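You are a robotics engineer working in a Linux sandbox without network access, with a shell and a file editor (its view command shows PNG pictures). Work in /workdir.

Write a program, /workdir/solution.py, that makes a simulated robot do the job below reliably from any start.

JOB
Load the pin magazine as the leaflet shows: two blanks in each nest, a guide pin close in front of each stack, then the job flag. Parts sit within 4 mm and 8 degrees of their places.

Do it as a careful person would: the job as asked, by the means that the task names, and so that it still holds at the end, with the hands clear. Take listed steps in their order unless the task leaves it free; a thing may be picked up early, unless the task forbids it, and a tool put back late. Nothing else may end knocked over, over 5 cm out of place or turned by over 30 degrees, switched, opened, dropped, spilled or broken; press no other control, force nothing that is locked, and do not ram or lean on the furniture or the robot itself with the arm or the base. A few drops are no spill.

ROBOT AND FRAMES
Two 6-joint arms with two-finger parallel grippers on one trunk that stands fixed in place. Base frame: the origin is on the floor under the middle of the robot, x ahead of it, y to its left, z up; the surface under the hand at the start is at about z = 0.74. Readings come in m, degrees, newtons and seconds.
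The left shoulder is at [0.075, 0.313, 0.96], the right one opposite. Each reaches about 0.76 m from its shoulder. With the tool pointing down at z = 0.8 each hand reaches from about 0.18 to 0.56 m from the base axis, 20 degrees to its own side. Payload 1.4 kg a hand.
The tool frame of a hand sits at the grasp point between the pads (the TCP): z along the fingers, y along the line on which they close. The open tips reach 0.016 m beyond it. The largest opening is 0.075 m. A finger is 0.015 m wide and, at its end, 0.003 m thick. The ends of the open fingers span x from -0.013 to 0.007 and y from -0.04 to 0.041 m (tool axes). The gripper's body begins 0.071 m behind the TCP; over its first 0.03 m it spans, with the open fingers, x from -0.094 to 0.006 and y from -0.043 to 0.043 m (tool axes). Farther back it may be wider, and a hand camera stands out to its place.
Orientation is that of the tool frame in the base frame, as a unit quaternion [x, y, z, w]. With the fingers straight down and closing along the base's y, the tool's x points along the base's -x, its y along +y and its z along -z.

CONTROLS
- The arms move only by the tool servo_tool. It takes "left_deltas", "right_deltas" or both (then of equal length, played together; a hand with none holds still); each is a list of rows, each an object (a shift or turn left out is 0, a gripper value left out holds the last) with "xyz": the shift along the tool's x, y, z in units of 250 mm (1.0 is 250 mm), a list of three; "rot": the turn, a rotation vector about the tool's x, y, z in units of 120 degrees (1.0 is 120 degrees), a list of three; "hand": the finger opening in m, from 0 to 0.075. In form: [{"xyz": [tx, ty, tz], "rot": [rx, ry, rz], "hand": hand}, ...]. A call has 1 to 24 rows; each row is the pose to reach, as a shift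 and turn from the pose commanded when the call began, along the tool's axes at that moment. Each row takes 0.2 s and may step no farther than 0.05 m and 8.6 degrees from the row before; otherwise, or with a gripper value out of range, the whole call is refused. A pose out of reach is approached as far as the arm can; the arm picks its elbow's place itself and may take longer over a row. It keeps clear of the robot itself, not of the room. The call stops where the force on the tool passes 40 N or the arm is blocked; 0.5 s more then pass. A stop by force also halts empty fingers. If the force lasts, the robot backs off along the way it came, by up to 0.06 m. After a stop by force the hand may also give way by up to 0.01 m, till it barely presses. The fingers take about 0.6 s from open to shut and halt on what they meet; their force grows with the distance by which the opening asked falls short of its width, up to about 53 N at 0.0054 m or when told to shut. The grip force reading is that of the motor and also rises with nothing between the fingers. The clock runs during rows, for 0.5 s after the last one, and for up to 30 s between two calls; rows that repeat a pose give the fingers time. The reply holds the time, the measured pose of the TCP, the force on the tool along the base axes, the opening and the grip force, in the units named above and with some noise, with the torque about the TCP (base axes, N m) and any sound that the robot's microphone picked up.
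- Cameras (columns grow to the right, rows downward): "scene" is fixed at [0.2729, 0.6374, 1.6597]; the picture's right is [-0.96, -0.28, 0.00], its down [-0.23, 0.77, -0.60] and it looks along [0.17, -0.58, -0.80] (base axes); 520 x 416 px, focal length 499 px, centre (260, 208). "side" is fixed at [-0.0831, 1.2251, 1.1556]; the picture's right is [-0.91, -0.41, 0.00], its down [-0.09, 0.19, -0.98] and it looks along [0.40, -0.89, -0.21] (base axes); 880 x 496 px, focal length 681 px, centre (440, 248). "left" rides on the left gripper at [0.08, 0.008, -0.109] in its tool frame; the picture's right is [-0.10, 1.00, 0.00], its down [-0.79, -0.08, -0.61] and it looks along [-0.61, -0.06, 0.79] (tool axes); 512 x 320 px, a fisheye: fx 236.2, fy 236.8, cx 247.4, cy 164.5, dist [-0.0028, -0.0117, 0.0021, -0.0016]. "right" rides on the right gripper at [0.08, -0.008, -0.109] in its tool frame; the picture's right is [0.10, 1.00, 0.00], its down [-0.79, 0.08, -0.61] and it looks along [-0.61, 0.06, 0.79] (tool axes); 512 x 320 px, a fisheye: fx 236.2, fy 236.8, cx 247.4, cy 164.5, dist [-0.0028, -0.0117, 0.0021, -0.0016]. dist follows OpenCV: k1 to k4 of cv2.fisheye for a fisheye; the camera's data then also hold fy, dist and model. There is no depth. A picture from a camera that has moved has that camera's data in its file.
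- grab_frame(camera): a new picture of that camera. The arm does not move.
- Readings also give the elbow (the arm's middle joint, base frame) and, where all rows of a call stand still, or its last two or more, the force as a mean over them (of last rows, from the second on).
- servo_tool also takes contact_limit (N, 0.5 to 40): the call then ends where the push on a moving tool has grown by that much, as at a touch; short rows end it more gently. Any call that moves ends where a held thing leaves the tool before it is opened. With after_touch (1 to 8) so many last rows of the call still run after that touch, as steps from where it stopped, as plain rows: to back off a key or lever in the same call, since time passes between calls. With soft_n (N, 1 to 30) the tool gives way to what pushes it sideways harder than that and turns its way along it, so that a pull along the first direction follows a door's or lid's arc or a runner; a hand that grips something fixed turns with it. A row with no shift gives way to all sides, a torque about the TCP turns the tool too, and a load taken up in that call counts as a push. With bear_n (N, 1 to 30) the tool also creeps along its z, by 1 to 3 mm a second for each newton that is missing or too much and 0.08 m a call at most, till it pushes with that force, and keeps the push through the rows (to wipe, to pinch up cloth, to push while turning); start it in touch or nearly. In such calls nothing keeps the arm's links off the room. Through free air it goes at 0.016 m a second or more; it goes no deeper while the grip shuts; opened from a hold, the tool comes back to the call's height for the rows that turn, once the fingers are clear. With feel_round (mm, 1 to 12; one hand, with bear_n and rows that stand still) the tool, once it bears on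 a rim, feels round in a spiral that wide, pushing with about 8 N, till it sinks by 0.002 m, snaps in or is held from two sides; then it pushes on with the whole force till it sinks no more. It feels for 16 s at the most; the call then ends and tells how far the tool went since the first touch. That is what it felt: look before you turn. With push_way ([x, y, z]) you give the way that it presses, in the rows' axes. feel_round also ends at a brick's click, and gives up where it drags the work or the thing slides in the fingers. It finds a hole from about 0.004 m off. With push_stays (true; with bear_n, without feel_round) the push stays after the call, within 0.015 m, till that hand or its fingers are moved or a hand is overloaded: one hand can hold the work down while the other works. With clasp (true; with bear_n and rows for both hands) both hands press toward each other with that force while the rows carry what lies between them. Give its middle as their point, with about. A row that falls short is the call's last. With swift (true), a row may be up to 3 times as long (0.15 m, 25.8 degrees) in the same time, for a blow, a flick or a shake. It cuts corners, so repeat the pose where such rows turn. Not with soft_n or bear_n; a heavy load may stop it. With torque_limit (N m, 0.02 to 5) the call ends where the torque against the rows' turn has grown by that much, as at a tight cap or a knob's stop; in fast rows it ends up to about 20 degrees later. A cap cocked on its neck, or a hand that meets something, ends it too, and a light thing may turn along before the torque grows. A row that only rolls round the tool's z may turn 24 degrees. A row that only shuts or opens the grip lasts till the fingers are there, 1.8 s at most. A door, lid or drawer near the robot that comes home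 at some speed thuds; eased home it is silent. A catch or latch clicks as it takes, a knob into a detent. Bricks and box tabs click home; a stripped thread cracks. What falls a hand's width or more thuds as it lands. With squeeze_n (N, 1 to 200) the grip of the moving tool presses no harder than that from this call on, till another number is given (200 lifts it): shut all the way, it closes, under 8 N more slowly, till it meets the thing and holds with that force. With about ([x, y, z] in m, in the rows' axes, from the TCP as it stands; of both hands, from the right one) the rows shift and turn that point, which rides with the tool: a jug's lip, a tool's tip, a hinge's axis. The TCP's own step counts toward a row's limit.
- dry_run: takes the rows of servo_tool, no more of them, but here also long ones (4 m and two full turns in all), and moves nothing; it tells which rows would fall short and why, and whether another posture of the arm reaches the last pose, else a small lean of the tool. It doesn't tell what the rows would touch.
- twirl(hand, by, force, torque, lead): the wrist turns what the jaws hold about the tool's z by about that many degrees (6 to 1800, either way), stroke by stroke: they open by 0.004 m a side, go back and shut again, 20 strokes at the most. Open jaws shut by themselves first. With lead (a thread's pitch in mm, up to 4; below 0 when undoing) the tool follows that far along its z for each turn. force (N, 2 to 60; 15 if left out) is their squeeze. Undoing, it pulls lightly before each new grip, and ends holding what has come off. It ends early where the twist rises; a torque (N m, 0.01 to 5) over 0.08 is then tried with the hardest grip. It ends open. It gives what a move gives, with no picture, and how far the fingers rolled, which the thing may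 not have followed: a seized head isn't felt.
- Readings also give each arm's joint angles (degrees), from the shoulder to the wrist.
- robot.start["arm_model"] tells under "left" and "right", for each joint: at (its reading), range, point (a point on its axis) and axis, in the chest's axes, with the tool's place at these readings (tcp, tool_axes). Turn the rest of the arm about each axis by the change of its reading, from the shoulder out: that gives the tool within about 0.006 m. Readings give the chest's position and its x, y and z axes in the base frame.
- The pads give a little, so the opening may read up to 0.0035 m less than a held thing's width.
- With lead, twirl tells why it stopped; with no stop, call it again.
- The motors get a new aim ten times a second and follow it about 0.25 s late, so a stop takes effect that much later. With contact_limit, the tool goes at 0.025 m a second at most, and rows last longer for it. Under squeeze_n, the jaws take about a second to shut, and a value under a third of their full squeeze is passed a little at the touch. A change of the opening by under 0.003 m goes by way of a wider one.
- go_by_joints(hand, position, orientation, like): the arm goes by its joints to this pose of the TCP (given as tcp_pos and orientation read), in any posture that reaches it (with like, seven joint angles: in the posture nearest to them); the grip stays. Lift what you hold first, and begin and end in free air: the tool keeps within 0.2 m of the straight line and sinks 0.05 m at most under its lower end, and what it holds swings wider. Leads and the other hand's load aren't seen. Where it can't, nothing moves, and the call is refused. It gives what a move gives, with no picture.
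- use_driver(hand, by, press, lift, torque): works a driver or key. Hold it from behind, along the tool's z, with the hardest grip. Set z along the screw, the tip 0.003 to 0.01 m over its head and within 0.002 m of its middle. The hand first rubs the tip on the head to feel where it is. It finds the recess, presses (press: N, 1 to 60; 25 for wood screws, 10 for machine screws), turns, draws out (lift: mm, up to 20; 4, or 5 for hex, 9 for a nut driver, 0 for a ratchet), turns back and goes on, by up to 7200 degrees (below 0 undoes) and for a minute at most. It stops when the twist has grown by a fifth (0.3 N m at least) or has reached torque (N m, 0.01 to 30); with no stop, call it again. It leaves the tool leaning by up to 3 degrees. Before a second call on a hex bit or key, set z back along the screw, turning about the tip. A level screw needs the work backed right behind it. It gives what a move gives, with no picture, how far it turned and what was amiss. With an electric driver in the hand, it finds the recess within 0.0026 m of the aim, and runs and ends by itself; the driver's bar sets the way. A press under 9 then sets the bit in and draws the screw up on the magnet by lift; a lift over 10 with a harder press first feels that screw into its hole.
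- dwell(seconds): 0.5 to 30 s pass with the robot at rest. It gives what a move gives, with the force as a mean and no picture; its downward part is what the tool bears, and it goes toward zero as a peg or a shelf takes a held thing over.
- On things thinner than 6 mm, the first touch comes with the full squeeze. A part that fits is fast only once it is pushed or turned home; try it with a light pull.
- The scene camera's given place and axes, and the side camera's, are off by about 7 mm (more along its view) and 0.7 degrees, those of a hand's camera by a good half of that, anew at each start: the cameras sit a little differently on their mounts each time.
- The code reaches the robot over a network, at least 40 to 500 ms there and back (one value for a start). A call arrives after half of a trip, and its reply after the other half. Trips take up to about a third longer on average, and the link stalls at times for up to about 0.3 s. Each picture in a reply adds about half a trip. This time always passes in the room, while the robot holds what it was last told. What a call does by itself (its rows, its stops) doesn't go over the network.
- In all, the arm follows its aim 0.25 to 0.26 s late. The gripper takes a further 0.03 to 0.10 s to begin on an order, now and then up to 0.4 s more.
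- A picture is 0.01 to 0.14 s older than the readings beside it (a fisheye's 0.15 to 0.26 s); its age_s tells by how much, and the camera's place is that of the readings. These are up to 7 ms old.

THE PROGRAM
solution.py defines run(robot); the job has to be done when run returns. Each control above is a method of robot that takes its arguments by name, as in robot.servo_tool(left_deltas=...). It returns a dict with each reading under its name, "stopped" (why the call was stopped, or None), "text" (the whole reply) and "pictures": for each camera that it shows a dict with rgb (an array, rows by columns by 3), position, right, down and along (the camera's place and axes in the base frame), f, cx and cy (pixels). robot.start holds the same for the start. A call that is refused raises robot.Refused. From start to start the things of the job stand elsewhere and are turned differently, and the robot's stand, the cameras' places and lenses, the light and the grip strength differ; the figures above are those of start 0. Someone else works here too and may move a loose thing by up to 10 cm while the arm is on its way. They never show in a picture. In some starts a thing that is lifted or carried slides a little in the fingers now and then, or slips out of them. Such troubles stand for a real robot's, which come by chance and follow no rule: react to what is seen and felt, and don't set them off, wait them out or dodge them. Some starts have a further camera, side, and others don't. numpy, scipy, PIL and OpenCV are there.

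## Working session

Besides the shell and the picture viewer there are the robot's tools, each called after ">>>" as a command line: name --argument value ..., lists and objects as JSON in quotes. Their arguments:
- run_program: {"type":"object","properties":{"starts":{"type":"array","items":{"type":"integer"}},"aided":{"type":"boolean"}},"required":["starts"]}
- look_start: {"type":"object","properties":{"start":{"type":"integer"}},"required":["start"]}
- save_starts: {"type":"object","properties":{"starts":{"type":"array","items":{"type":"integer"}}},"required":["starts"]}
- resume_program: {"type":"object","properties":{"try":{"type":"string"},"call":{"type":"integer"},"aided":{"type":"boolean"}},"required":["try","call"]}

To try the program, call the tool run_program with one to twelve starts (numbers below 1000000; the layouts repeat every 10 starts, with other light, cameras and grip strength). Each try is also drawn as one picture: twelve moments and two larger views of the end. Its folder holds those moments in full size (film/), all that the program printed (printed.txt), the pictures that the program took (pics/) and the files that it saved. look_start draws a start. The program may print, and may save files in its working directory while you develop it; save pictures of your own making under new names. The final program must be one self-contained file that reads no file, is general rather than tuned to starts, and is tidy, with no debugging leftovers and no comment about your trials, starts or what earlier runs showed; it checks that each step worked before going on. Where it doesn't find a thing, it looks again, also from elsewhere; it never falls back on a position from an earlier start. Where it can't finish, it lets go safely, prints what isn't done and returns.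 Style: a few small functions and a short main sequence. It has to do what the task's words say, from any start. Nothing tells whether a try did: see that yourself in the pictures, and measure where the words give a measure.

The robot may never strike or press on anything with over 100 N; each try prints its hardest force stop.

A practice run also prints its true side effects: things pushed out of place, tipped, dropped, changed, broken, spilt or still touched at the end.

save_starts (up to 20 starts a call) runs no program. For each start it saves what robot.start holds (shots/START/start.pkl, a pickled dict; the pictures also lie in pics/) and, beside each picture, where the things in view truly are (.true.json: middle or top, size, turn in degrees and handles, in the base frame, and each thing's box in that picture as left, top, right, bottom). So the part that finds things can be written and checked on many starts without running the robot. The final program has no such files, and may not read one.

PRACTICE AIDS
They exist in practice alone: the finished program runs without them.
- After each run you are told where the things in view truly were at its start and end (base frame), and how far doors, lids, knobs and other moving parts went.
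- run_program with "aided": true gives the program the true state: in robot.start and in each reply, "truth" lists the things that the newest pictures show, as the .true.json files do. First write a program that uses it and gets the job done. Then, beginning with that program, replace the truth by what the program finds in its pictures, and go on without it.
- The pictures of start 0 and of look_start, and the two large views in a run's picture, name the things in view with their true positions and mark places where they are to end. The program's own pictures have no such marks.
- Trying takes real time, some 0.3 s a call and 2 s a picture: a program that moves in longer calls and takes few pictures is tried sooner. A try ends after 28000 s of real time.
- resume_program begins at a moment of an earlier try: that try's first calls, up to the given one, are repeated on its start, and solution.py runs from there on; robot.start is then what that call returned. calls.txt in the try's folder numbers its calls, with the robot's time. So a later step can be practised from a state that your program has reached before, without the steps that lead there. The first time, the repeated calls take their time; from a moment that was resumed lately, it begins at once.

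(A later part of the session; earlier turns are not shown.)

```bash
cd /workdir && cat src/2_vision.py
```

```text
# ---------------------------------------------------------------- estimation

class Belief:
    """Mean and covariance of everything that is uncertain, in slots of six numbers."""

    def __init__(self):
        self.mean, self.cov = np.zeros(0), np.zeros((0, 0))
        self.random = np.random.default_rng(0)
        self.jitter = self.add(np.zeros(6))

    def add(self, sigma):
        slot = np.arange(6) + len(self.mean)
        self.mean, self.cov = np.pad(self.mean, (0, 6)), np.pad(self.cov, (0, 6))
        self.widen(slot, sigma)
        return slot

    def widen(self, slot, sigma):
        self.cov[slot, slot] += np.square(sigma)

    def forget(self, slot, sigma, keep=0.0):
        self.mean[slot] *= keep
        self.cov[slot] *= keep
        self.cov[:, slot] *= keep
        self.widen(slot, sigma * np.sqrt(1 - keep ** 2))

    def error(self, slot):
        return frame(*self.mean[slot].reshape(2, 3))

    def slope(self, pose_now, slots):
        """How the pose that pose_now() gives moves, in its own axes, with each number."""
        back, poses, slots = inv(pose_now()), [], slots[self.cov[slots, slots] > 0]
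        for i in slots:
            self.mean[i] += 1e-5
            poses.append(pose_now())
            self.mean[i] -= 1e-5
        slope = np.zeros((6, len(self.mean)))
        slope[:, slots] = twist_of(back @ np.array(poses)).T / 1e-5
        return slope


class Body:
    """A thing that rides on a parent: another thing, an arm or nothing."""

    def __init__(self, belief, shape, parent=None, home=np.eye(4), sigma=np.zeros(6)):
        self.belief, self.shape, self.slot = belief, shape, belief.add(sigma)
        self.parent, self.home, self.misses = parent, home, 0

    def put(self, parent, home, sigma):
        self.parent, self.home, self.misses = parent, home, 0
        self.belief.forget(self.slot, sigma)

    def hand_to(self, parent, sigma):
        self.put(parent, inv(parent.pose) @ self.pose, sigma)

    @property
    def local(self):
        return self.home @ self.belief.error(self.slot)

    @property
    def pose(self):
        return self.parent.pose @ self.local if self.parent else self.local

    @property
    def slots(self):
        return np.r_[self.slot, self.parent.slots] if self.parent else self.slot


def camera_pose(picture):
    axes = np.column_stack([picture["right"], picture["down"], picture["along"]])
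    return frame(picture["position"], turn_of(axes))


class View:
    """A picture with the camera (a Body) that took it."""

    def __init__(self, picture, camera, opening=None):
        self.camera, self.opening = camera, opening
        self.focal = np.array([picture["f"], picture.get("fy", picture["f"])])
        self.centre = np.array([picture["cx"], picture["cy"]])
        self.fisheye = np.r_[picture["dist"][::-1], 1] if picture.get("model") == "fisheye" else None
        self.image = cv2.GaussianBlur(np.float32(picture["rgb"]), (0, 0), 0.7)
        self.blurs = {}
        rows, columns = np.indices(self.image.shape[:2])
        blind = np.pad(np.zeros_like(rows[4:-4, 4:-4], bool), 4, constant_values=True)
        if self.fisheye is not None:
            blind |= np.hypot(columns - self.centre[0], rows - self.centre[1]) > 1.04 * self.focal[0]
        self.in_frame = np.float32(~blind)
        self.beside_hand = self.in_frame if opening is None else self.in_frame * ~self.hand_mask()

    def hand_mask(self):
        mask = np.zeros(self.image.shape[:2], np.uint8)
        for points in (finger_points(self.opening, 1), finger_points(self.opening, -1), palm_points(self.opening)):
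            for piece in (points[points[:, 2] > -0.021], points[points[:, 2] < -0.019]):
                if len(piece):
                    pixels = self.project(apply(inv(self.camera.local), piece))
                    cv2.fillConvexPoly(mask, cv2.convexHull(np.int32(pixels)), 1)
        return cv2.dilate(mask, np.ones((7, 7))) > 0

    def project(self, points):
        """Pixels of points that are given in the camera's axes."""
        if self.fisheye is None:
            return points[..., :2] / np.maximum(points[..., 2:], MM) * self.focal + self.centre
        angle = np.minimum(np.arctan2(norm(points[..., :2], axis=-1, keepdims=True), points[..., 2:]), 1.6)
        return unit(points[..., :2]) * angle * np.polyval(self.fisheye, angle ** 2) * self.focal + self.centre

    def pixels(self, points):
        return self.project(apply(inv(self.camera.pose), points))

    def blurred(self, sigma):
        if sigma not in self.blurs:
            self.blurs[sigma] = cv2.GaussianBlur(self.image, (0, 0), sigma)
        return self.blurs[sigma]


def sample(image, pixels, how=cv2.INTER_LINEAR):
    grid = np.float32(pixels.reshape(-1, *pixels.shape[-2:]))
    found = cv2.remap(image, grid, None, how, borderMode=cv2.BORDER_REPLICATE)
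    return found.reshape(pixels.shape[:-1] + image.shape[2:])


def contrast(outside, inside, polarity):
    change = outside - inside
    light, hue = change.mean(-1), 1.5 * (change[..., 0] - change[..., 2])
    return np.where(polarity == 0, np.hypot(light, hue), polarity * light)


def edge_geometry(view, pose, outline):
    """Pixels and outward normals of an outline, and how far each moves outward with the pose."""
    points = outline[:, :3]
    pixels = view.project(apply(pose, points))
    flow = np.stack([view.project(apply(pose, points + 1e-5 * axis)) - pixels for axis in np.eye(3)], -1) / 1e-5
    tangent, outward = (np.einsum("nij,nj->ni", flow, outline[:, i:i + 3]) for i in (3, 6))
    normals = unit(tangent[:, ::-1] * [-1, 1])
    normals *= np.where((normals * outward).sum(1) < 0, -1, 1)[:, None]
    along = np.einsum("ni,nij->nj", normals, flow)
    return pixels, normals, np.column_stack([along, np.cross(points, along)])


def nearest_edges(view, pixels, normals, polarity, reach):
    """Distance to the likeliest edge along each normal, and its strength from 0 to 1."""
    steps = np.arange(-reach - 1, reach + 1.1, 0.5)
    colours = sample(view.image, pixels[:, None] + normals[:, None] * steps[:, None], cv2.INTER_CUBIC)
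    slope = contrast(colours[:, 2:], colours[:, :-2], polarity[:, None]) / (colours.mean((1, 2))[:, None] + 20)
    before, here, after, steps = slope[:, :-2], slope[:, 1:-1], slope[:, 2:], steps[2:-2]
    peaks = np.where((here >= before) & (here > after) & (here > 0.02), here, 0)
    best = np.arange(len(pixels)), (np.sqrt(peaks) * np.exp(-(steps / reach) ** 2)).argmax(1)
    between = 0.25 * (before - after)[best] / np.minimum((before - 2 * here + after)[best], -1e-6)
    strength = np.clip((peaks[best] - 0.02) / 0.04, 0, 1)
    return np.where(strength > 0, steps[best[1]] + between, 0), strength


def rough_match(view, pose, outline, cov, random):
    """The small move of the pose, drawn from cov, that best lays the outline on the picture."""
    outline = outline[::1 + len(outline) // 120]
    _, normals, slope = edge_geometry(view, pose, outline)
    doubt = np.sqrt(np.einsum("ni,ij,nj->n", slope, cov, slope).mean())
    root, middle, scatter = np.linalg.cholesky(cov), np.zeros(6), 2.5 * np.eye(6)
    for turn, gap in enumerate(np.geomspace(np.clip(doubt / 2, 1.5, 6), 1.5, 9 if doubt > 4 else 4)):
        draws = random.multivariate_normal(middle, scatter, 300 if turn or doubt < 4 else 2500)
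        moves = draws @ root.T
        pixels = view.project(apply(pose @ frame(moves[:, :3], moves[:, 3:]), outline[:, :3]))
        outside, inside = (sample(view.blurred(round(gap) / 2), pixels + way * gap * normals) for way in (1, -1))
        edge = np.tanh(5 * contrast(outside, inside, outline[:, 9]) / ((outside + inside).mean(-1) + 40))
        score = (edge * sample(view.in_frame, pixels)).sum(1) - 0.3 * (draws ** 2).sum(1)
        best = draws[np.argsort(-score)[:25]]
        middle, scatter = best.mean(0), 1.3 * np.cov(best.T) + 1e-3 * np.eye(6)
    return root @ middle


def match(view, body, outline_now, least):
    """The share of an outline that fits the picture; from the least share on, it corrects the belief."""
    belief = body.belief

    def seen_pose():
        return inv(view.camera.pose) @ body.pose @ belief.error(belief.jitter)

    outline = outline_now()
    if len(outline) < 10:
        return 0.0
    belief.forget(belief.jitter, spread(norm(place_of(seen_pose())) + 0.05, 0.05))
    prior, slots = belief.mean.copy(), np.r_[view.camera.slots, body.slots, belief.jitter]
    slope = belief.slope(seen_pose, slots)
    cov = slope @ belief.cov @ slope.T
    move = rough_match(view, seen_pose(), outline, cov, belief.random)
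    belief.mean += belief.cov @ slope.T @ np.linalg.solve(cov, move)
    for reach in (5, 4, 3, 2.5, 2, 2):
        if reach in (5, 3):
            outline, slope = outline_now(), belief.slope(seen_pose, slots)
            cross = belief.cov @ slope.T
            cov = np.pad(slope @ cross, (0, 1)) + np.diag([0] * 6 + [0.2 ** 2])  # the last: blur's bias
        if len(outline) < 10:
            belief.mean = prior
            return 0.0
        pixels, normals, rows = edge_geometry(view, seen_pose(), outline)
        gaps, strength = nearest_edges(view, pixels, normals, outline[:, 9], reach)
        wanted, misses = gaps + rows @ slope @ (belief.mean - prior), gaps
        rows = np.column_stack([rows, np.ones(len(rows))])
        for _ in range(3):
            weighted = rows.T * strength / (1 + (misses / (0.35 * reach)) ** 2) ** 2
            gain = np.linalg.solve(np.eye(7) + weighted @ rows @ cov, weighted)
            misses = wanted - rows @ cov @ gain @ wanted
        belief.mean = prior + cross @ (gain @ wanted)[:6]
    share = np.mean((strength > 0.25) & (abs(misses) < 1))
    surprise = np.sqrt((gain @ wanted) @ cov @ (gain @ wanted))
    DBG.match(view, body, pixels, normals, gaps, strength, misses, share, surprise, least)  #D
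    share *= surprise < 8
    if share < least:
        belief.mean = prior
        return share
    belief.cov -= cross @ (gain @ rows)[:6, :6] @ cross.T
    belief.cov = (belief.cov + belief.cov.T) / 2
    return share


# ---------------------------------------------------------------- finding things on the table

CELL = 3 * MM
PLAN = np.stack(np.meshgrid(np.arange(0.2, 0.95, CELL), np.arange(-0.75, 0.75, CELL), TABLE, indexing="ij"),
                -1)[:, :, 0]


def ramp(value, start, end):
    return np.clip((value - start) / (end - start), 0, 1)


def colour_maps(view):
    """How much each pixel looks like each material, judged against the table's colour."""
    pixels = view.pixels(PLAN[25:170:4, 80:-80:4])
    colours = sample(view.image, pixels)[sample(view.beside_hand, pixels) > 0.5]
    brown = colours[colours[:, 0] > 1.12 * colours[:, 2]]
    table = np.median(brown, 0) if len(brown) else view.image.mean((0, 1))
    red, green, blue = np.moveaxis(np.log((view.image + 8) / (table + 8)), 2, 0)
    cool = blue - red
    grey = ramp(cool, 0.08, 0.2) * ramp(cool, 0.8, 0.65)
    return {"metal": np.maximum(grey * ramp(red, -0.6, -0.35), ramp(blue, 0.35, 0.5) * ramp(red, 0, 0.1)),
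            "black": np.maximum(grey * ramp(red, -0.1, -0.35), ramp(red, -0.7, -1) * ramp(cool, 0.8, 0.65)),
            "blue": ramp(cool, 0.6, 0.8),
            "yellow": ramp(green - blue, 0.2, 0.45),
            "table": ramp(abs(cool), 0.2, 0.08) * ramp(red, -0.9, -0.6)}


def stencil(solid, yaw, margin):
    """The solid's footprint, grown by margin, on cells of the plan."""
    steps = np.arange(-1, 2)[::2] * int((norm(solid.half) + 0.03) / CELL)
    steps = np.arange(steps[0], steps[1] + 1) * CELL
    points = apply(frame(turn=-yaw * UP), lattice(steps, steps, [0.5]))
    inside = solid_distance(solid._replace(height=1.0), points) < margin
    return np.float32(inside.reshape(len(steps), -1))


def candidates(view, shape, material, count):
    """Poses on the table, best first, where the picture may show the shape with table around it."""
    solid, maps = shape.solids[0], colour_maps(view)
    floors = [view.pixels(PLAN + z * UP) for z in (0.15 * solid.height, solid.height)]
    low, top = (sample(maps[material] * view.beside_hand, pixels) for pixels in floors)
    free = np.maximum(*(sample(maps["table"] * view.beside_hand, pixels) for pixels in floors))
    yaws = [0] if solid.is_round else np.arange(0, 180, 3) * DEG
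    scores = []
    for yaw in yaws:
        inside, ring = stencil(solid, yaw, 0), stencil(solid, yaw, 12 * MM) - stencil(solid, yaw, 3 * MM)
        scores.append(cv2.filter2D(0.35 * low + 0.65 * top, -1, inside / inside.sum())
                      * cv2.filter2D(free, -1, ring / ring.sum()))
    score, yaw, found = np.max(scores, 0), np.take(yaws, np.argmax(scores, 0)), []
    while len(found) < count and score.max() > 0.3:
        best = np.unravel_index(score.argmax(), score.shape)
        found.append((score[best], frame(PLAN[best], yaw[best] * UP)))
        score[norm(PLAN - PLAN[best], axis=2) < 2 * solid.half.min()] = 0
    return found


def play_of(shape):
    """How far a part may be off in a hole."""
    return spread((0.4, 0.4, 0), (0.5, 0.5, 3 * (shape is FLAG)))


def looseness(body):
    """How far a body may have shifted unnoticed."""
    if not isinstance(body.parent, Body):
        across = abs(body.local[1, :3]).round()
        return spread(5 - 4.5 * across, 0.5 + 6 * across)
    if body.shape is PIN or body.shape is FLAG:
        return spread((1, 1, 4), (4, 4, 10 * (body.shape is FLAG)))
    return spread((5, 5, 0), (0, 0, 2 * (not is_blank(body.shape))))


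class Scene:
    """The things on the table, and what the cameras tell about them."""

    def __init__(self, robot):
        self.robot, self.belief = robot, Belief()
        self.cameras = {name: Body(self.belief, None, None, camera_pose(picture), spread((5, 5, 9), 0.6))
                        for name, picture in sorted(robot.start["pictures"].items()) if name in ("scene", "side")}
        self.table, self.magazine, self.rack = (Body(self.belief, shape) for shape in (None, MAGAZINE, RACK))
        self.things = [self.magazine, self.rack] + [Body(self.belief, shape) for shape in 4 * [LARGE, SMALL]]
        for shape, place in zip(4 * [PIN] + [FLAG], RACK_HOLES):
            self.things.append(Body(self.belief, shape, self.rack, frame(place), play_of(shape)))

    @property
    def missing(self):
        return [body for body in self.things if not body.parent]

    @property
    def bodies(self):
        missing = self.missing
        return [body for body in self.things if body.parent and body.parent not in missing]

    def fixed_view(self, name):
        return View(self.robot.grab_frame(camera=name)["pictures"][name], self.cameras[name])

    def outline(self, view, body):
        """The edges of a body that the view should show, and their share of all its edges."""
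        pose, eye = body.pose, place_of(view.camera.pose)
        own_eye = apply(inv(pose), eye[None])[0]
        step = np.clip(3 * norm(own_eye) / view.focal[0], 1.5 * MM, 5 * MM)
        pieces = [(solid, rod_outline(solid, own_eye, step) if solid.is_round
                   else box_outline(solid, own_eye, 1.5 * step, int(body.shape is MAGAZINE)))
                  for solid in body.shape.solids]
        if len(body.shape.holes):
            pieces.append((body.shape.solids[0], holes_outline(body.shape.holes, step)))
        rows = np.vstack([piece for _, piece in pieces])
        owners = np.concatenate([np.full(len(piece), id(solid)) for solid, piece in pieces])
        points = apply(pose, rows[:, :3])
        pixels = view.pixels(points)
        seen = sample(view.beside_hand, pixels) > 0.5
        if view.opening is not None:
            in_tool = apply(inv(view.camera.parent.pose), points)
            between = (abs(in_tool[:, 1]) < view.opening / 2 + 3 * MM) & (norm(in_tool, axis=1) < 0.045)
            seen |= between & (sample(view.in_frame, pixels) > 0.5)
        for other in self.bodies:
            local = apply(inv(other.pose), np.vstack([eye, points]))
            for solid in other.shape.solids:
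                seen &= ~solid_hides(solid, local[0], local[1:]) | ((owners == id(solid)) & (other is body))
        return rows[seen], seen.mean()

    def sight(self, view, body, least=0.6):
        """Find a body near where it is believed to be; gives the share of its outline that fits."""
        return match(view, body, lambda: self.outline(view, body)[0], least)

    def adopt(self, view, body, guesses, least):
        """Move a body to the best fitting of some (parent, pose, sigma) guesses, if any fits."""
        belief, shares = self.belief, []
        for guess in guesses:
            before = belief.mean.copy(), belief.cov.copy(), body.parent, body.home, body.misses
            body.put(*guess)
            shares.append(self.sight(view, body, least))
            if shares[-1] == max(shares):
                best = belief.mean, belief.cov, body.parent, body.home, body.misses
            belief.mean, belief.cov, body.parent, body.home, body.misses = before
        if max(shares, default=0) >= least:
            belief.mean, belief.cov, body.parent, body.home, body.misses = best
        return max(shares, default=0) >= least

    def track(self, view, body):
        """Sight a body that may have shifted a little; count a miss if it should show and does not."""
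        edges, in_view = self.outline(view, body)
        if len(edges) < 14:
            return False
        share = self.sight(view, body, 0.8)
        loose = body.parent, body.local, looseness(body)
        found = (share >= 0.8 or in_view > 0.4 and self.adopt(view, body, [loose], max(share + 0.15, 0.7))
                 or share >= 0.6 and self.sight(view, body) >= 0.6)
        body.misses = 0 if found else body.misses + (in_view > 0.5 and share < 0.45)
        return found

    def find_magazine(self, view):
        guesses = [(self.table, pose @ frame(turn=half * np.pi * UP), spread((12, 12, 0), (0, 0, 2)))
                   for _, pose in candidates(view, MAGAZINE, "black", 2) for half in (0, 1)]
        self.adopt(view, self.magazine, guesses, 0.5)

    def find_rack(self, view):
        yellow = cv2.GaussianBlur(colour_maps(view)["yellow"], (0, 0), 2)
        head = RACK_HOLES[-1] + lattice((-10, 0, 10), [0], (42, 52, 67)) * MM
        guesses = []
        for _, pose in candidates(view, RACK, "blue", 2):
            ways = [pose, pose @ frame(turn=np.pi * UP)]
            flags = [sample(yellow, view.pixels(apply(way, head))).mean() for way in ways]
            guesses.append((self.table, ways[np.argmax(flags)], spread((12, 12, 0), (0, 0, 4))))
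        self.adopt(view, self.rack, guesses, 0.6)

    def find_blanks(self, view):
        found = [(score, shape, pose) for shape in (LARGE, SMALL) for score, pose in candidates(view, shape, "metal", 12)]
        for score, shape, pose in sorted(found, key=lambda item: -item[0]):
            DBG.cand(score, shape, pose)  #D
            wanted = [body for body in self.missing if body.shape is shape]
            if wanted and self.distance(place_of(pose[None]) + 0.01 * UP)[0] > 15 * MM:
                self.adopt(view, wanted[0], [(self.table, pose, spread((8, 8, 0), 0))], 0.75)

    def survey(self, view):
        """Look in a view for the things that are missing."""
        if not self.magazine.parent:
            self.find_magazine(view)
        if not self.rack.parent:
            self.find_rack(view)
        if self.missing:
            self.find_blanks(view)

    def distance(self, points, skip=(), enough=0.02):
        """From each point to the nearest thing or the robot's beam, up to a distance that is enough."""
        nearest = np.minimum(solid_distance(BEAM, points), enough)
        for body in self.bodies:
            if body not in skip:
                local = apply(inv(body.pose), points)
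                for solid in body.shape.solids:
                    near = np.flatnonzero(abs(local[:, 0] - solid.foot[0]) < solid.half[0] + enough)
                    near = near[abs(local[near, 1] - solid.foot[1]) < solid.half[1] + enough]
                    nearest[near] = np.minimum(nearest[near], solid_distance(solid, local[near]))
        return nearest

    def clearance(self, poses, points, skip=()):
        """For each pose, the room between points that ride on it and the things or the table."""
        cloud = apply(poses, points)
        room = np.minimum(cloud[..., 2] - TABLE, 0.02)
        low = (cloud[..., 2] < TABLE + 0.125) | (cloud[..., 0] < 0.21)
        room[low] = np.minimum(room[low], self.distance(cloud[low], skip))
        return room.min(-1)
```

```bash
cd /workdir && cat src/3_arm.py && cat src/4_plan.py
```

```text
# ---------------------------------------------------------------- arms

JOINTS = [0, 1, 3, 4, 5, 6]
FRICTION = np.array([0.25, 0.78, 0.42, 0.4, 0.34, 0.4]) * DEG
STIFFNESS = np.array([80, 80, 80, 10, 10, 10])  # N m / rad
OWN_LOAD = 0.5  # N of the hand's weight that the motors don't make up for
SLACK = np.array([0.1, 0.15, 0.15, 0.25, 0.25, 0.25]) * DEG
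BACKLASH, STEP_NOISE = 0.14 * DEG, 0.08 * DEG
JOINT_CHOICES = np.array(list(product((0, 1), repeat=6)))
SAFE_HEIGHT, SAFE_RADIUS = TABLE + 0.125, 0.57


def pose_gap(goal, pose):
    """Shift and turn from a pose to the goal, along the base axes."""
    turn = goal[..., :3, :3] @ np.swapaxes(pose[..., :3, :3], -1, -2)
    return np.concatenate([place_of(goal) - place_of(pose), turn_of(turn)], -1)


def steps_between(start, end, stride):
    """Evenly spaced poses after start and up to end, none more than one servo row apart."""
    shift, turn = twist_of(inv(start) @ end).reshape(2, 3)
    count = 1 + int(max(norm(shift) / stride, norm(turn) / (8 * DEG)))
    shares = np.arange(1, count + 1)[:, None] / count
    return start @ frame(shares * shift, shares * turn)


class Linkage:
    """The kinematics of one arm."""

    def __init__(self, start, side):
        model = {key: np.array(value, float) for key, value in start["arm_model"][side].items()}
        chest = frame(start["chest position"], turn_of(np.array(start["chest axes"]).T))
        self.tool = chest @ frame(model["tcp"], turn_of(model["tool_axes"].T))
        self.points, self.axes = apply(chest, model["point"][JOINTS]), unit(model["axis"][JOINTS]) @ chest[:3, :3].T
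        self.zero, self.base = model["at"][JOINTS] * DEG, level(self.points[0])
        self.low = (model["range"][JOINTS, 0] + [5, 5, 18, 4, 5, 5]) * DEG
        self.high = (model["range"][JOINTS, 1] - [5, 5, 15, 4, 5, 5]) * DEG
        self.screws = np.zeros((6, 4, 4))
        self.screws[:, :3, :3] = np.cross(np.eye(3), self.axes[:, None])
        self.screws[:, :3, 3] = np.cross(self.points, self.axes)

    def links(self, angles):
        turn = (angles - self.zero)[..., None, None]
        links = np.eye(4) + np.sin(turn) * self.screws + (1 - np.cos(turn)) * (self.screws @ self.screws)
        for i in range(1, 6):
            links[..., i, :, :] = links[..., i - 1, :, :] @ links[..., i, :, :]
        return links

    def forward(self, angles):
        return self.links(angles)[..., 5, :, :] @ self.tool

    def jacobian(self, angles):
        links = self.links(angles)
        axes = (links[..., :3, :3] @ self.axes[..., None])[..., 0]
        levers = place_of(links[..., 5:, :, :] @ self.tool) - apply(links, self.points[:, None])[..., 0, :]
        return np.swapaxes(np.concatenate([np.cross(axes, levers), axes], -1), -1, -2)

    def facing(self, goals):
        """A relaxed posture turned toward each goal."""
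        swing = wrapped(bearing(place_of(goals) - self.base) - bearing(self.points[3] - self.base))
        relaxed = np.r_[self.zero[0], np.array([30, 90, 45, 90, 0]) * DEG]
        return relaxed + np.multiply.outer(swing * self.axes[0, 2], np.eye(6)[0])

    def inverse(self, goals, angles, error):
        """Readings that bring the tool nearest to the goals, place before turn, if the joints are off by error."""
        for lever in np.r_[np.geomspace(0.3, 0.05, 10), [0.05] * 4]:
            weights = np.repeat([1, lever], 3)[:, None]
            gap = weights * pose_gap(goals, self.forward(angles + error))[..., None]
            slopes = np.swapaxes(weights * self.jacobian(angles + error), -1, -2)
            damping = (1e-6 + 0.2 * (gap ** 2).sum(-2, keepdims=True)) * np.eye(6)
            for _ in range(2):
                step = np.linalg.solve(slopes @ np.swapaxes(slopes, -1, -2) + damping, slopes @ gap)[..., 0]
                slopes = slopes * np.where(step > 0, angles < self.high, angles > self.low)[..., None]
            angles = np.clip(angles + step, self.low, self.high)
        return angles


class Arm:
    """One arm with its camera. Its pose is where the tool is believed to be, not where it is read."""

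    def __init__(self, scene, side):
        self.scene, self.side, self.robot, self.belief = scene, side, scene.robot, scene.belief
        self.linkage = Linkage(self.robot.start, side)
        self.offset = self.belief.add(np.array([1, 1.2, 1.2, 2.2, 2.5, 2.8]) * DEG)
        self.sag = self.belief.add(np.array([0, 1, 1, 2, 2, 0]) * DEG)
        self.slack = self.belief.add(SLACK)
        self.slots = np.r_[self.offset, self.sag, self.slack]
        self.angles, self.lash, self.droop, self.load = self.linkage.zero, 0.0, np.zeros(6), 0.0
        self.read(self.robot.start)
        self.aim = self.linkage.forward(self.angles)
        mount = inv(self.aim) @ camera_pose(self.robot.start["pictures"][side])
        self.camera = Body(self.belief, None, self, mount, spread((3.6, 2.8, 4), 0.4))

    def read(self, reply):
        angles = np.array(reply[f"{self.side}_joint angles"])[JOINTS] * DEG
        slopes = self.linkage.jacobian(angles)[:3]
        gap = reply[f"{self.side}_tcp_pos"] - place_of(self.linkage.forward(angles))
        angles += slopes.T @ np.linalg.solve(slopes @ slopes.T + 0.003 * np.eye(3), gap)
        change = angles - self.angles
        self.belief.forget(self.slack, SLACK, np.exp(-0.01 - norm(change) / (25 * DEG)))
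        self.lash = np.clip(self.lash - change[0], -BACKLASH, BACKLASH)
        self.angles, self.levers, self.opening = angles, slopes[2], reply[f"{self.side}_opening"]
        self.force = np.array(reply[f"{self.side}_ft_force"])  #D

    @property
    def error(self):
        mean = self.belief.mean
        return mean[self.offset] + mean[self.sag] * self.levers + mean[self.slack] + self.lash * np.eye(6)[0]

    @property
    def pose(self):
        return self.poses_at(self.angles)

    @property
    def held(self):
        return next((body for body in self.scene.bodies if body.parent is self), None)

    def poses_at(self, angles):
        return self.linkage.forward(angles + self.error)

    def solve(self, goals, near=None):
        return self.linkage.inverse(goals, self.linkage.facing(goals) if near is None else near, self.error)

    def view(self):
        return View(self.robot.grab_frame(camera=self.side)["pictures"][self.side], self.camera, self.opening)

    def send(self, aims, **hand):
        for first in range(0, len(aims), 24):
            chunk = np.array(aims[first:first + 24])
            rows = [{"xyz": (step[:3] / 0.25).tolist(), "rot": (step[3:] / (120 * DEG)).tolist(), **hand}
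                    for step in twist_of(inv(self.aim) @ chunk)]
            reply = self.robot.servo_tool(**{f"{self.side}_deltas": rows})
            self.read(reply)
            self.aim = chunk[-1]
            if reply["stopped"] or "out of reach" in reply["text"]:
                self.aim = self.linkage.forward(self.angles)
                raise Setback(f"the {self.side} arm stopped: {reply['stopped'] or 'out of reach'}")

    def grip(self, opening):
        self.send([self.aim] * 3, hand=float(np.clip(opening, 0, WIDEST)))

    def follow(self, path, free=True):
        """Pass through rows of joint readings, leading each joint by its friction and droop."""
        ways = np.tanh(np.diff(np.vstack([self.angles, path]), axis=0) / (0.05 * DEG))
        aims = [self.aim]
        lift = (OWN_LOAD + self.load) * self.linkage.jacobian(path)[:, 2] / STIFFNESS
        for aim in self.linkage.forward(path + lift + self.droop + FRICTION * ways):
            aims += list(steps_between(aims[-1], aim, 0.048))
        self.send(aims[1:] + aims[-1:] * 2)
        DBG.moves.append((self.side, DBG.n, free, path[-1], self.droop + lift[-1], ways[-1], self.angles, bool(self.held)))  #D
        if free:
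            self.droop = np.clip(self.droop + 0.45 * (path[-1] - self.angles), -1.5 * DEG, 1.5 * DEG)

    def line(self, goal, stride=0.02, free=True):
        path = [self.angles]
        for pose in steps_between(self.pose, goal, stride):
            path.append(self.solve(pose, path[-1]))
        self.follow(np.array(path[1:]), free)

    def settle(self, goal, tolerance, point=PAD, tries=8):
        """Creep until a point of the tool is where the goal has it, moving as few joints as will do."""
        weights = np.array([1, 1, 0.6, 0.04, 0.04, 0.02])
        for _ in range(tries):
            gap = weights * pose_gap(goal @ frame(point), self.pose @ frame(point))
            DBG.line.append(f"({norm(gap) * 1e3:.1f})")  #D
            if norm(gap[:3]) < tolerance and norm(gap[3:]) < max(tolerance, MM):
                return True
            slopes = self.linkage.jacobian(self.angles + self.error)
            slopes[:3] += np.cross(slopes[3:].T, self.pose[:3, :3] @ point).T
            choices = weights[:, None] * slopes * JOINT_CHOICES[1:, None]
            steps = np.linalg.pinv(choices) @ gap
            left = gap - np.einsum("nij,nj->ni", choices, steps)
            cost = (left ** 2).sum(1) + STEP_NOISE ** 2 * (choices ** 2).sum((1, 2)) + 1e-4 * (steps ** 2).sum(1)
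            self.follow(np.clip(self.angles + steps[cost.argmin()], self.linkage.low, self.linkage.high)[None])
        return False

    def raised(self, poses):
        """The poses lifted till the hand and its load are above all things."""
        points = hand_points(self.opening)
        if self.held:
            points = np.vstack([points, apply(self.held.local, shape_points(self.held.shape))])
        return shifted(poses, np.maximum(SAFE_HEIGHT - apply(poses, points)[..., 2:].min(-2), 0) * UP)

    def cross_to(self, goal):
        """Rise, and swing to a pose straight above the goal with the hand drawn in."""
        above = self.raised(self.pose)
        if above[2, 3] > self.pose[2, 3] + 5 * MM:
            self.line(above)
        end = self.solve(self.raised(goal), self.solve(goal))
        path = np.linspace(self.angles, end, 3 + int(abs(end - self.angles).max() / (5 * DEG)))
        poses = self.raised(self.poses_at(path))
        out = level(place_of(poses)) - self.linkage.base
        swung = np.minimum(abs(bearing(out) - bearing(out[0])), abs(bearing(out) - bearing(out[-1])))
        inward = np.clip(norm(out, axis=1) - SAFE_RADIUS, 0, swung)
        self.follow(self.solve(shifted(poses, -inward[:, None] * unit(out)), path)[1:])

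    def park(self):
        out = np.sign(self.linkage.base[1]) * 80 * DEG
        goal = shifted(hand_turn(out, 15 * DEG), self.linkage.base + 0.27 * heading(out) + 0.98 * UP)
        if norm(place_of(goal) - place_of(self.pose)) > 0.06:
            self.cross_to(goal)

    def face(self, point, distance, pitch, swing=0.0):
        """Bring the camera to look at a point from above the things."""
        turn = hand_turn(bearing(point - self.linkage.base) + swing, pitch)
        sighted = place_of(self.camera.local) + distance * unit(np.array([-0.35, 0, 0.94]))
        self.cross_to(shifted(turn, point - turn[:3, :3] @ sighted))

    def sight_fingers(self, view):
        return match(view, self, lambda: fingers_outline(self.opening), 0.6)


# ---------------------------------------------------------------- choosing grips

Seat = namedtuple("Seat", "name shape parent place")
# Start and end are the part's poses on its parent and on the seat's; grip is the tool's pose on the part.
Move = namedtuple("Move", "cost arm part grip start seat end")

PITCHES = np.array([0, 12, 24, 35, 45, 52, 57, 61]) * DEG
SPINS = frame(turn=np.outer(np.arange(0, 360, 10) * DEG, UP))
PICK_GAP, RELEASE_GAP = 20 * MM, 9 * MM
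RELAY_COST = 4


def seats_of(magazine):
    """The places to fill, in the leaflet's order."""
    nests = [(n, NESTS[n - 1], shape, row) for shape, row, numbers in
             ((LARGE, OUTER_ROW, (1, 4)), (SMALL, INNER_ROW, (2, 3))) for n in numbers]
    seats = []
    for (layer, word), (n, x, shape, _) in product(enumerate(("lower", "upper")), nests):
        y = BACK_ROW - np.sqrt((shape.solids[0].half[0] / MM + 6) ** 2 - 17 ** 2)
        seats.append((f"the {word} blank of nest {n}", shape, (x, y, PLATE + layer * BLANK_HEIGHT)))
    seats += [(f"the guide pin of nest {n}", PIN, (x, row, HOLE_FLOOR)) for n, x, _, row in nests]
    seats.append(("the job flag", FLAG, (0, FLAG_ROW, HOLE_FLOOR)))
    return [Seat(name, shape, magazine, np.array(place) * MM) for name, shape, place in seats]


def width_of(shape, grip):
    solid = shape.solids[-1]
    return 2 * (solid.half[0] if solid.is_round else solid.half @ abs(grip[:2, 1]).round())


def grips_of(shape):
    """Costs and poses of the tool on a part, with the part's axis running through the fingertips."""
    costs, grips = [], []
    for quarter, pitch, (shallow, height) in product(range(4 if shape is FLAG else 1), PITCHES,
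                                                     enumerate(shape.tip_heights)):
        turn = hand_turn(quarter * np.pi / 2, pitch)
        costs.append(0.7 * shallow + 3 * (pitch - 32 * DEG) ** 2)
        grips.append(shifted(turn, height * MM * UP - turn[:3, :3] @ [8 * MM * np.sin(pitch), 0, TIP[2]]))
    return np.array(costs), np.array(grips)


def starts_of(part):
    """Costs and poses that all describe the part as it stands."""
    poses = part.local[None] if part.shape is FLAG else part.local @ SPINS
    return np.zeros(len(poses)), poses


def ends_of(seat):
    """Costs and poses in which a part may be let go at a seat."""
    if seat.shape is FLAG:
        return np.array([0, 2.0]), shifted(SPINS[::len(SPINS) // 2], seat.place)
    if seat.shape is PIN:
        return np.zeros(len(SPINS)), shifted(SPINS, seat.place + 6 * MM * UP)
    ways = [(0, 0, 0)]
    if seat.parent.shape is MAGAZINE:
        ways += [(2, 0, 7), (4, 7, 7), (6, 13, 0)]
    rim = seat.shape.solids[0].half[0] * X
    poses = [shifted(SPINS @ frame(-rim, -lean * DEG * Y) @ frame(rim), seat.place - short * MM * Y)
             for _, short, lean in ways]
    return np.repeat([way[0] for way in ways], len(SPINS)), np.vstack(poses)


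def reach_cost(arm, tools):
    """How near each pose brings the arm to its joint limits; infinite if out of reach."""
    costs = np.full(tools.shape[:-2], np.inf)
    near = norm(level(place_of(tools) - 0.16 * tools[..., :3, 2]) - arm.linkage.base, axis=-1) < 0.62
    if near.any():
        angles = arm.solve(tools[near])
        miss = norm(pose_gap(tools[near], arm.poses_at(angles)) / spread(1, 1), axis=-1)
        margin = np.minimum(angles - arm.linkage.low, arm.linkage.high - angles)
        strain = (ramp(margin, 15 * DEG, 0) ** 2).sum(-1) + 0.1 * angles[:, 5] ** 2
        costs[near] = np.where(miss < 1, strain, np.inf)
    return costs


def room_cost(clearance):
    return np.where(clearance > MM, 6 * MM / np.clip(clearance, MM, 12 * MM) - 0.5, np.inf)


def best_holds(arm, shape, grips, parent, choices, gap, skip):
    """For each grip, the cost and the pose of the part that suits the arm best among the choices."""
    tools = parent.pose @ choices[1] @ grips[:, None]
    costs = choices[0] + reach_cost(arm, tools)
    for grip, row, row_tools in zip(grips, costs, tools):
        width = width_of(shape, grip)
        points = np.vstack([hand_points(width + gap), finger_points(width, 1), finger_points(width, -1)])
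        best = np.inf
        for batch in np.array_split(np.argsort(row), 1 + len(row) // 12):
            batch = batch[row[batch] < best]
            if len(batch):
                row[batch] += room_cost(arm.scene.clearance(row_tools[batch], points, skip))
                best = min(best, row[batch].min())
    return costs.min(1), choices[1][costs.argmin(1)]


def side_seats(scene, shape, arms):
    """Free places where a part can be set down to be gripped anew."""
    if not is_blank(shape):
        holes = [(scene.rack, place) for place in RACK_HOLES]
        holes += [(scene.magazine, level(hole) + HOLE_FLOOR * MM * UP) for hole in MAGAZINE.holes]
        return [Seat("a free hole", shape, parent, place) for parent, place in holes
                if scene.distance(apply(parent.pose, place[None] + 0.04 * UP))[0] > 15 * MM]
    spots = lattice(np.arange(0.3, 0.58, 0.025), np.arange(-0.35, 0.36, 0.025), [TABLE])
    room = scene.distance(spots + 0.01 * UP, enough=0.11)
    reach = np.max([norm(level(spots) - arm.linkage.base, axis=1) for arm in arms], 0)
    score, seats = np.where(room > 0.055, 3 * room - reach, -np.inf), []
    while len(seats) < 6 and score.max() > -np.inf:
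        seats.append(Seat("a free spot", shape, scene.table, spots[score.argmax()]))
        score[norm(spots - seats[-1].place, axis=1) < 0.08] = -np.inf
    return seats


def plan_move(scene, arms, parts, seat):
    """The cheapest move that brings one of the parts to the seat, or to a side seat on the way there."""
    shape, held = seat.shape, [part for part in parts if part.parent in arms]
    costs, grips = grips_of(shape)
    if held:
        costs, grips = np.r_[0, costs], np.vstack([inv(held[0].local)[None], grips])
        picks = [(held[0].parent, held[0], (np.r_[0, np.inf + costs[1:]], [None] * len(grips)))]
    else:
        picks = [(arm, part, best_holds(arm, shape, grips, part.parent, starts_of(part), PICK_GAP, [part]))
                 for arm, part in product(arms, parts)]

    def ends(goal, gap):
        return {arm: best_holds(arm, shape, grips, goal.parent, ends_of(goal), gap, held) for arm in arms}

    def moves(goal, goal_ends, extra):
        for arm, part, (pick_costs, starts) in picks:
            total = costs + pick_costs + goal_ends[arm][0] + extra
            i = total.argmin()
            yield Move(total[i], arm, part, grips[i], starts[i], goal, goal_ends[arm][1][i])

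    final = ends(seat, RELEASE_GAP)
    found = list(moves(seat, final, 0))
    if all(move.cost > RELAY_COST + 1 for move in found):
        for side_seat in side_seats(scene, shape, arms):
            between = ends(side_seat, PICK_GAP)
            onward = min((costs + between[arm][0] + final[arm][0]).min() for arm in arms)
            found += moves(side_seat, between, RELAY_COST + onward)
    if all(move.cost == np.inf for move in found):
        raise Setback(f"no {shape.name} can be brought there")
    return min(found, key=lambda move: move.cost)
```

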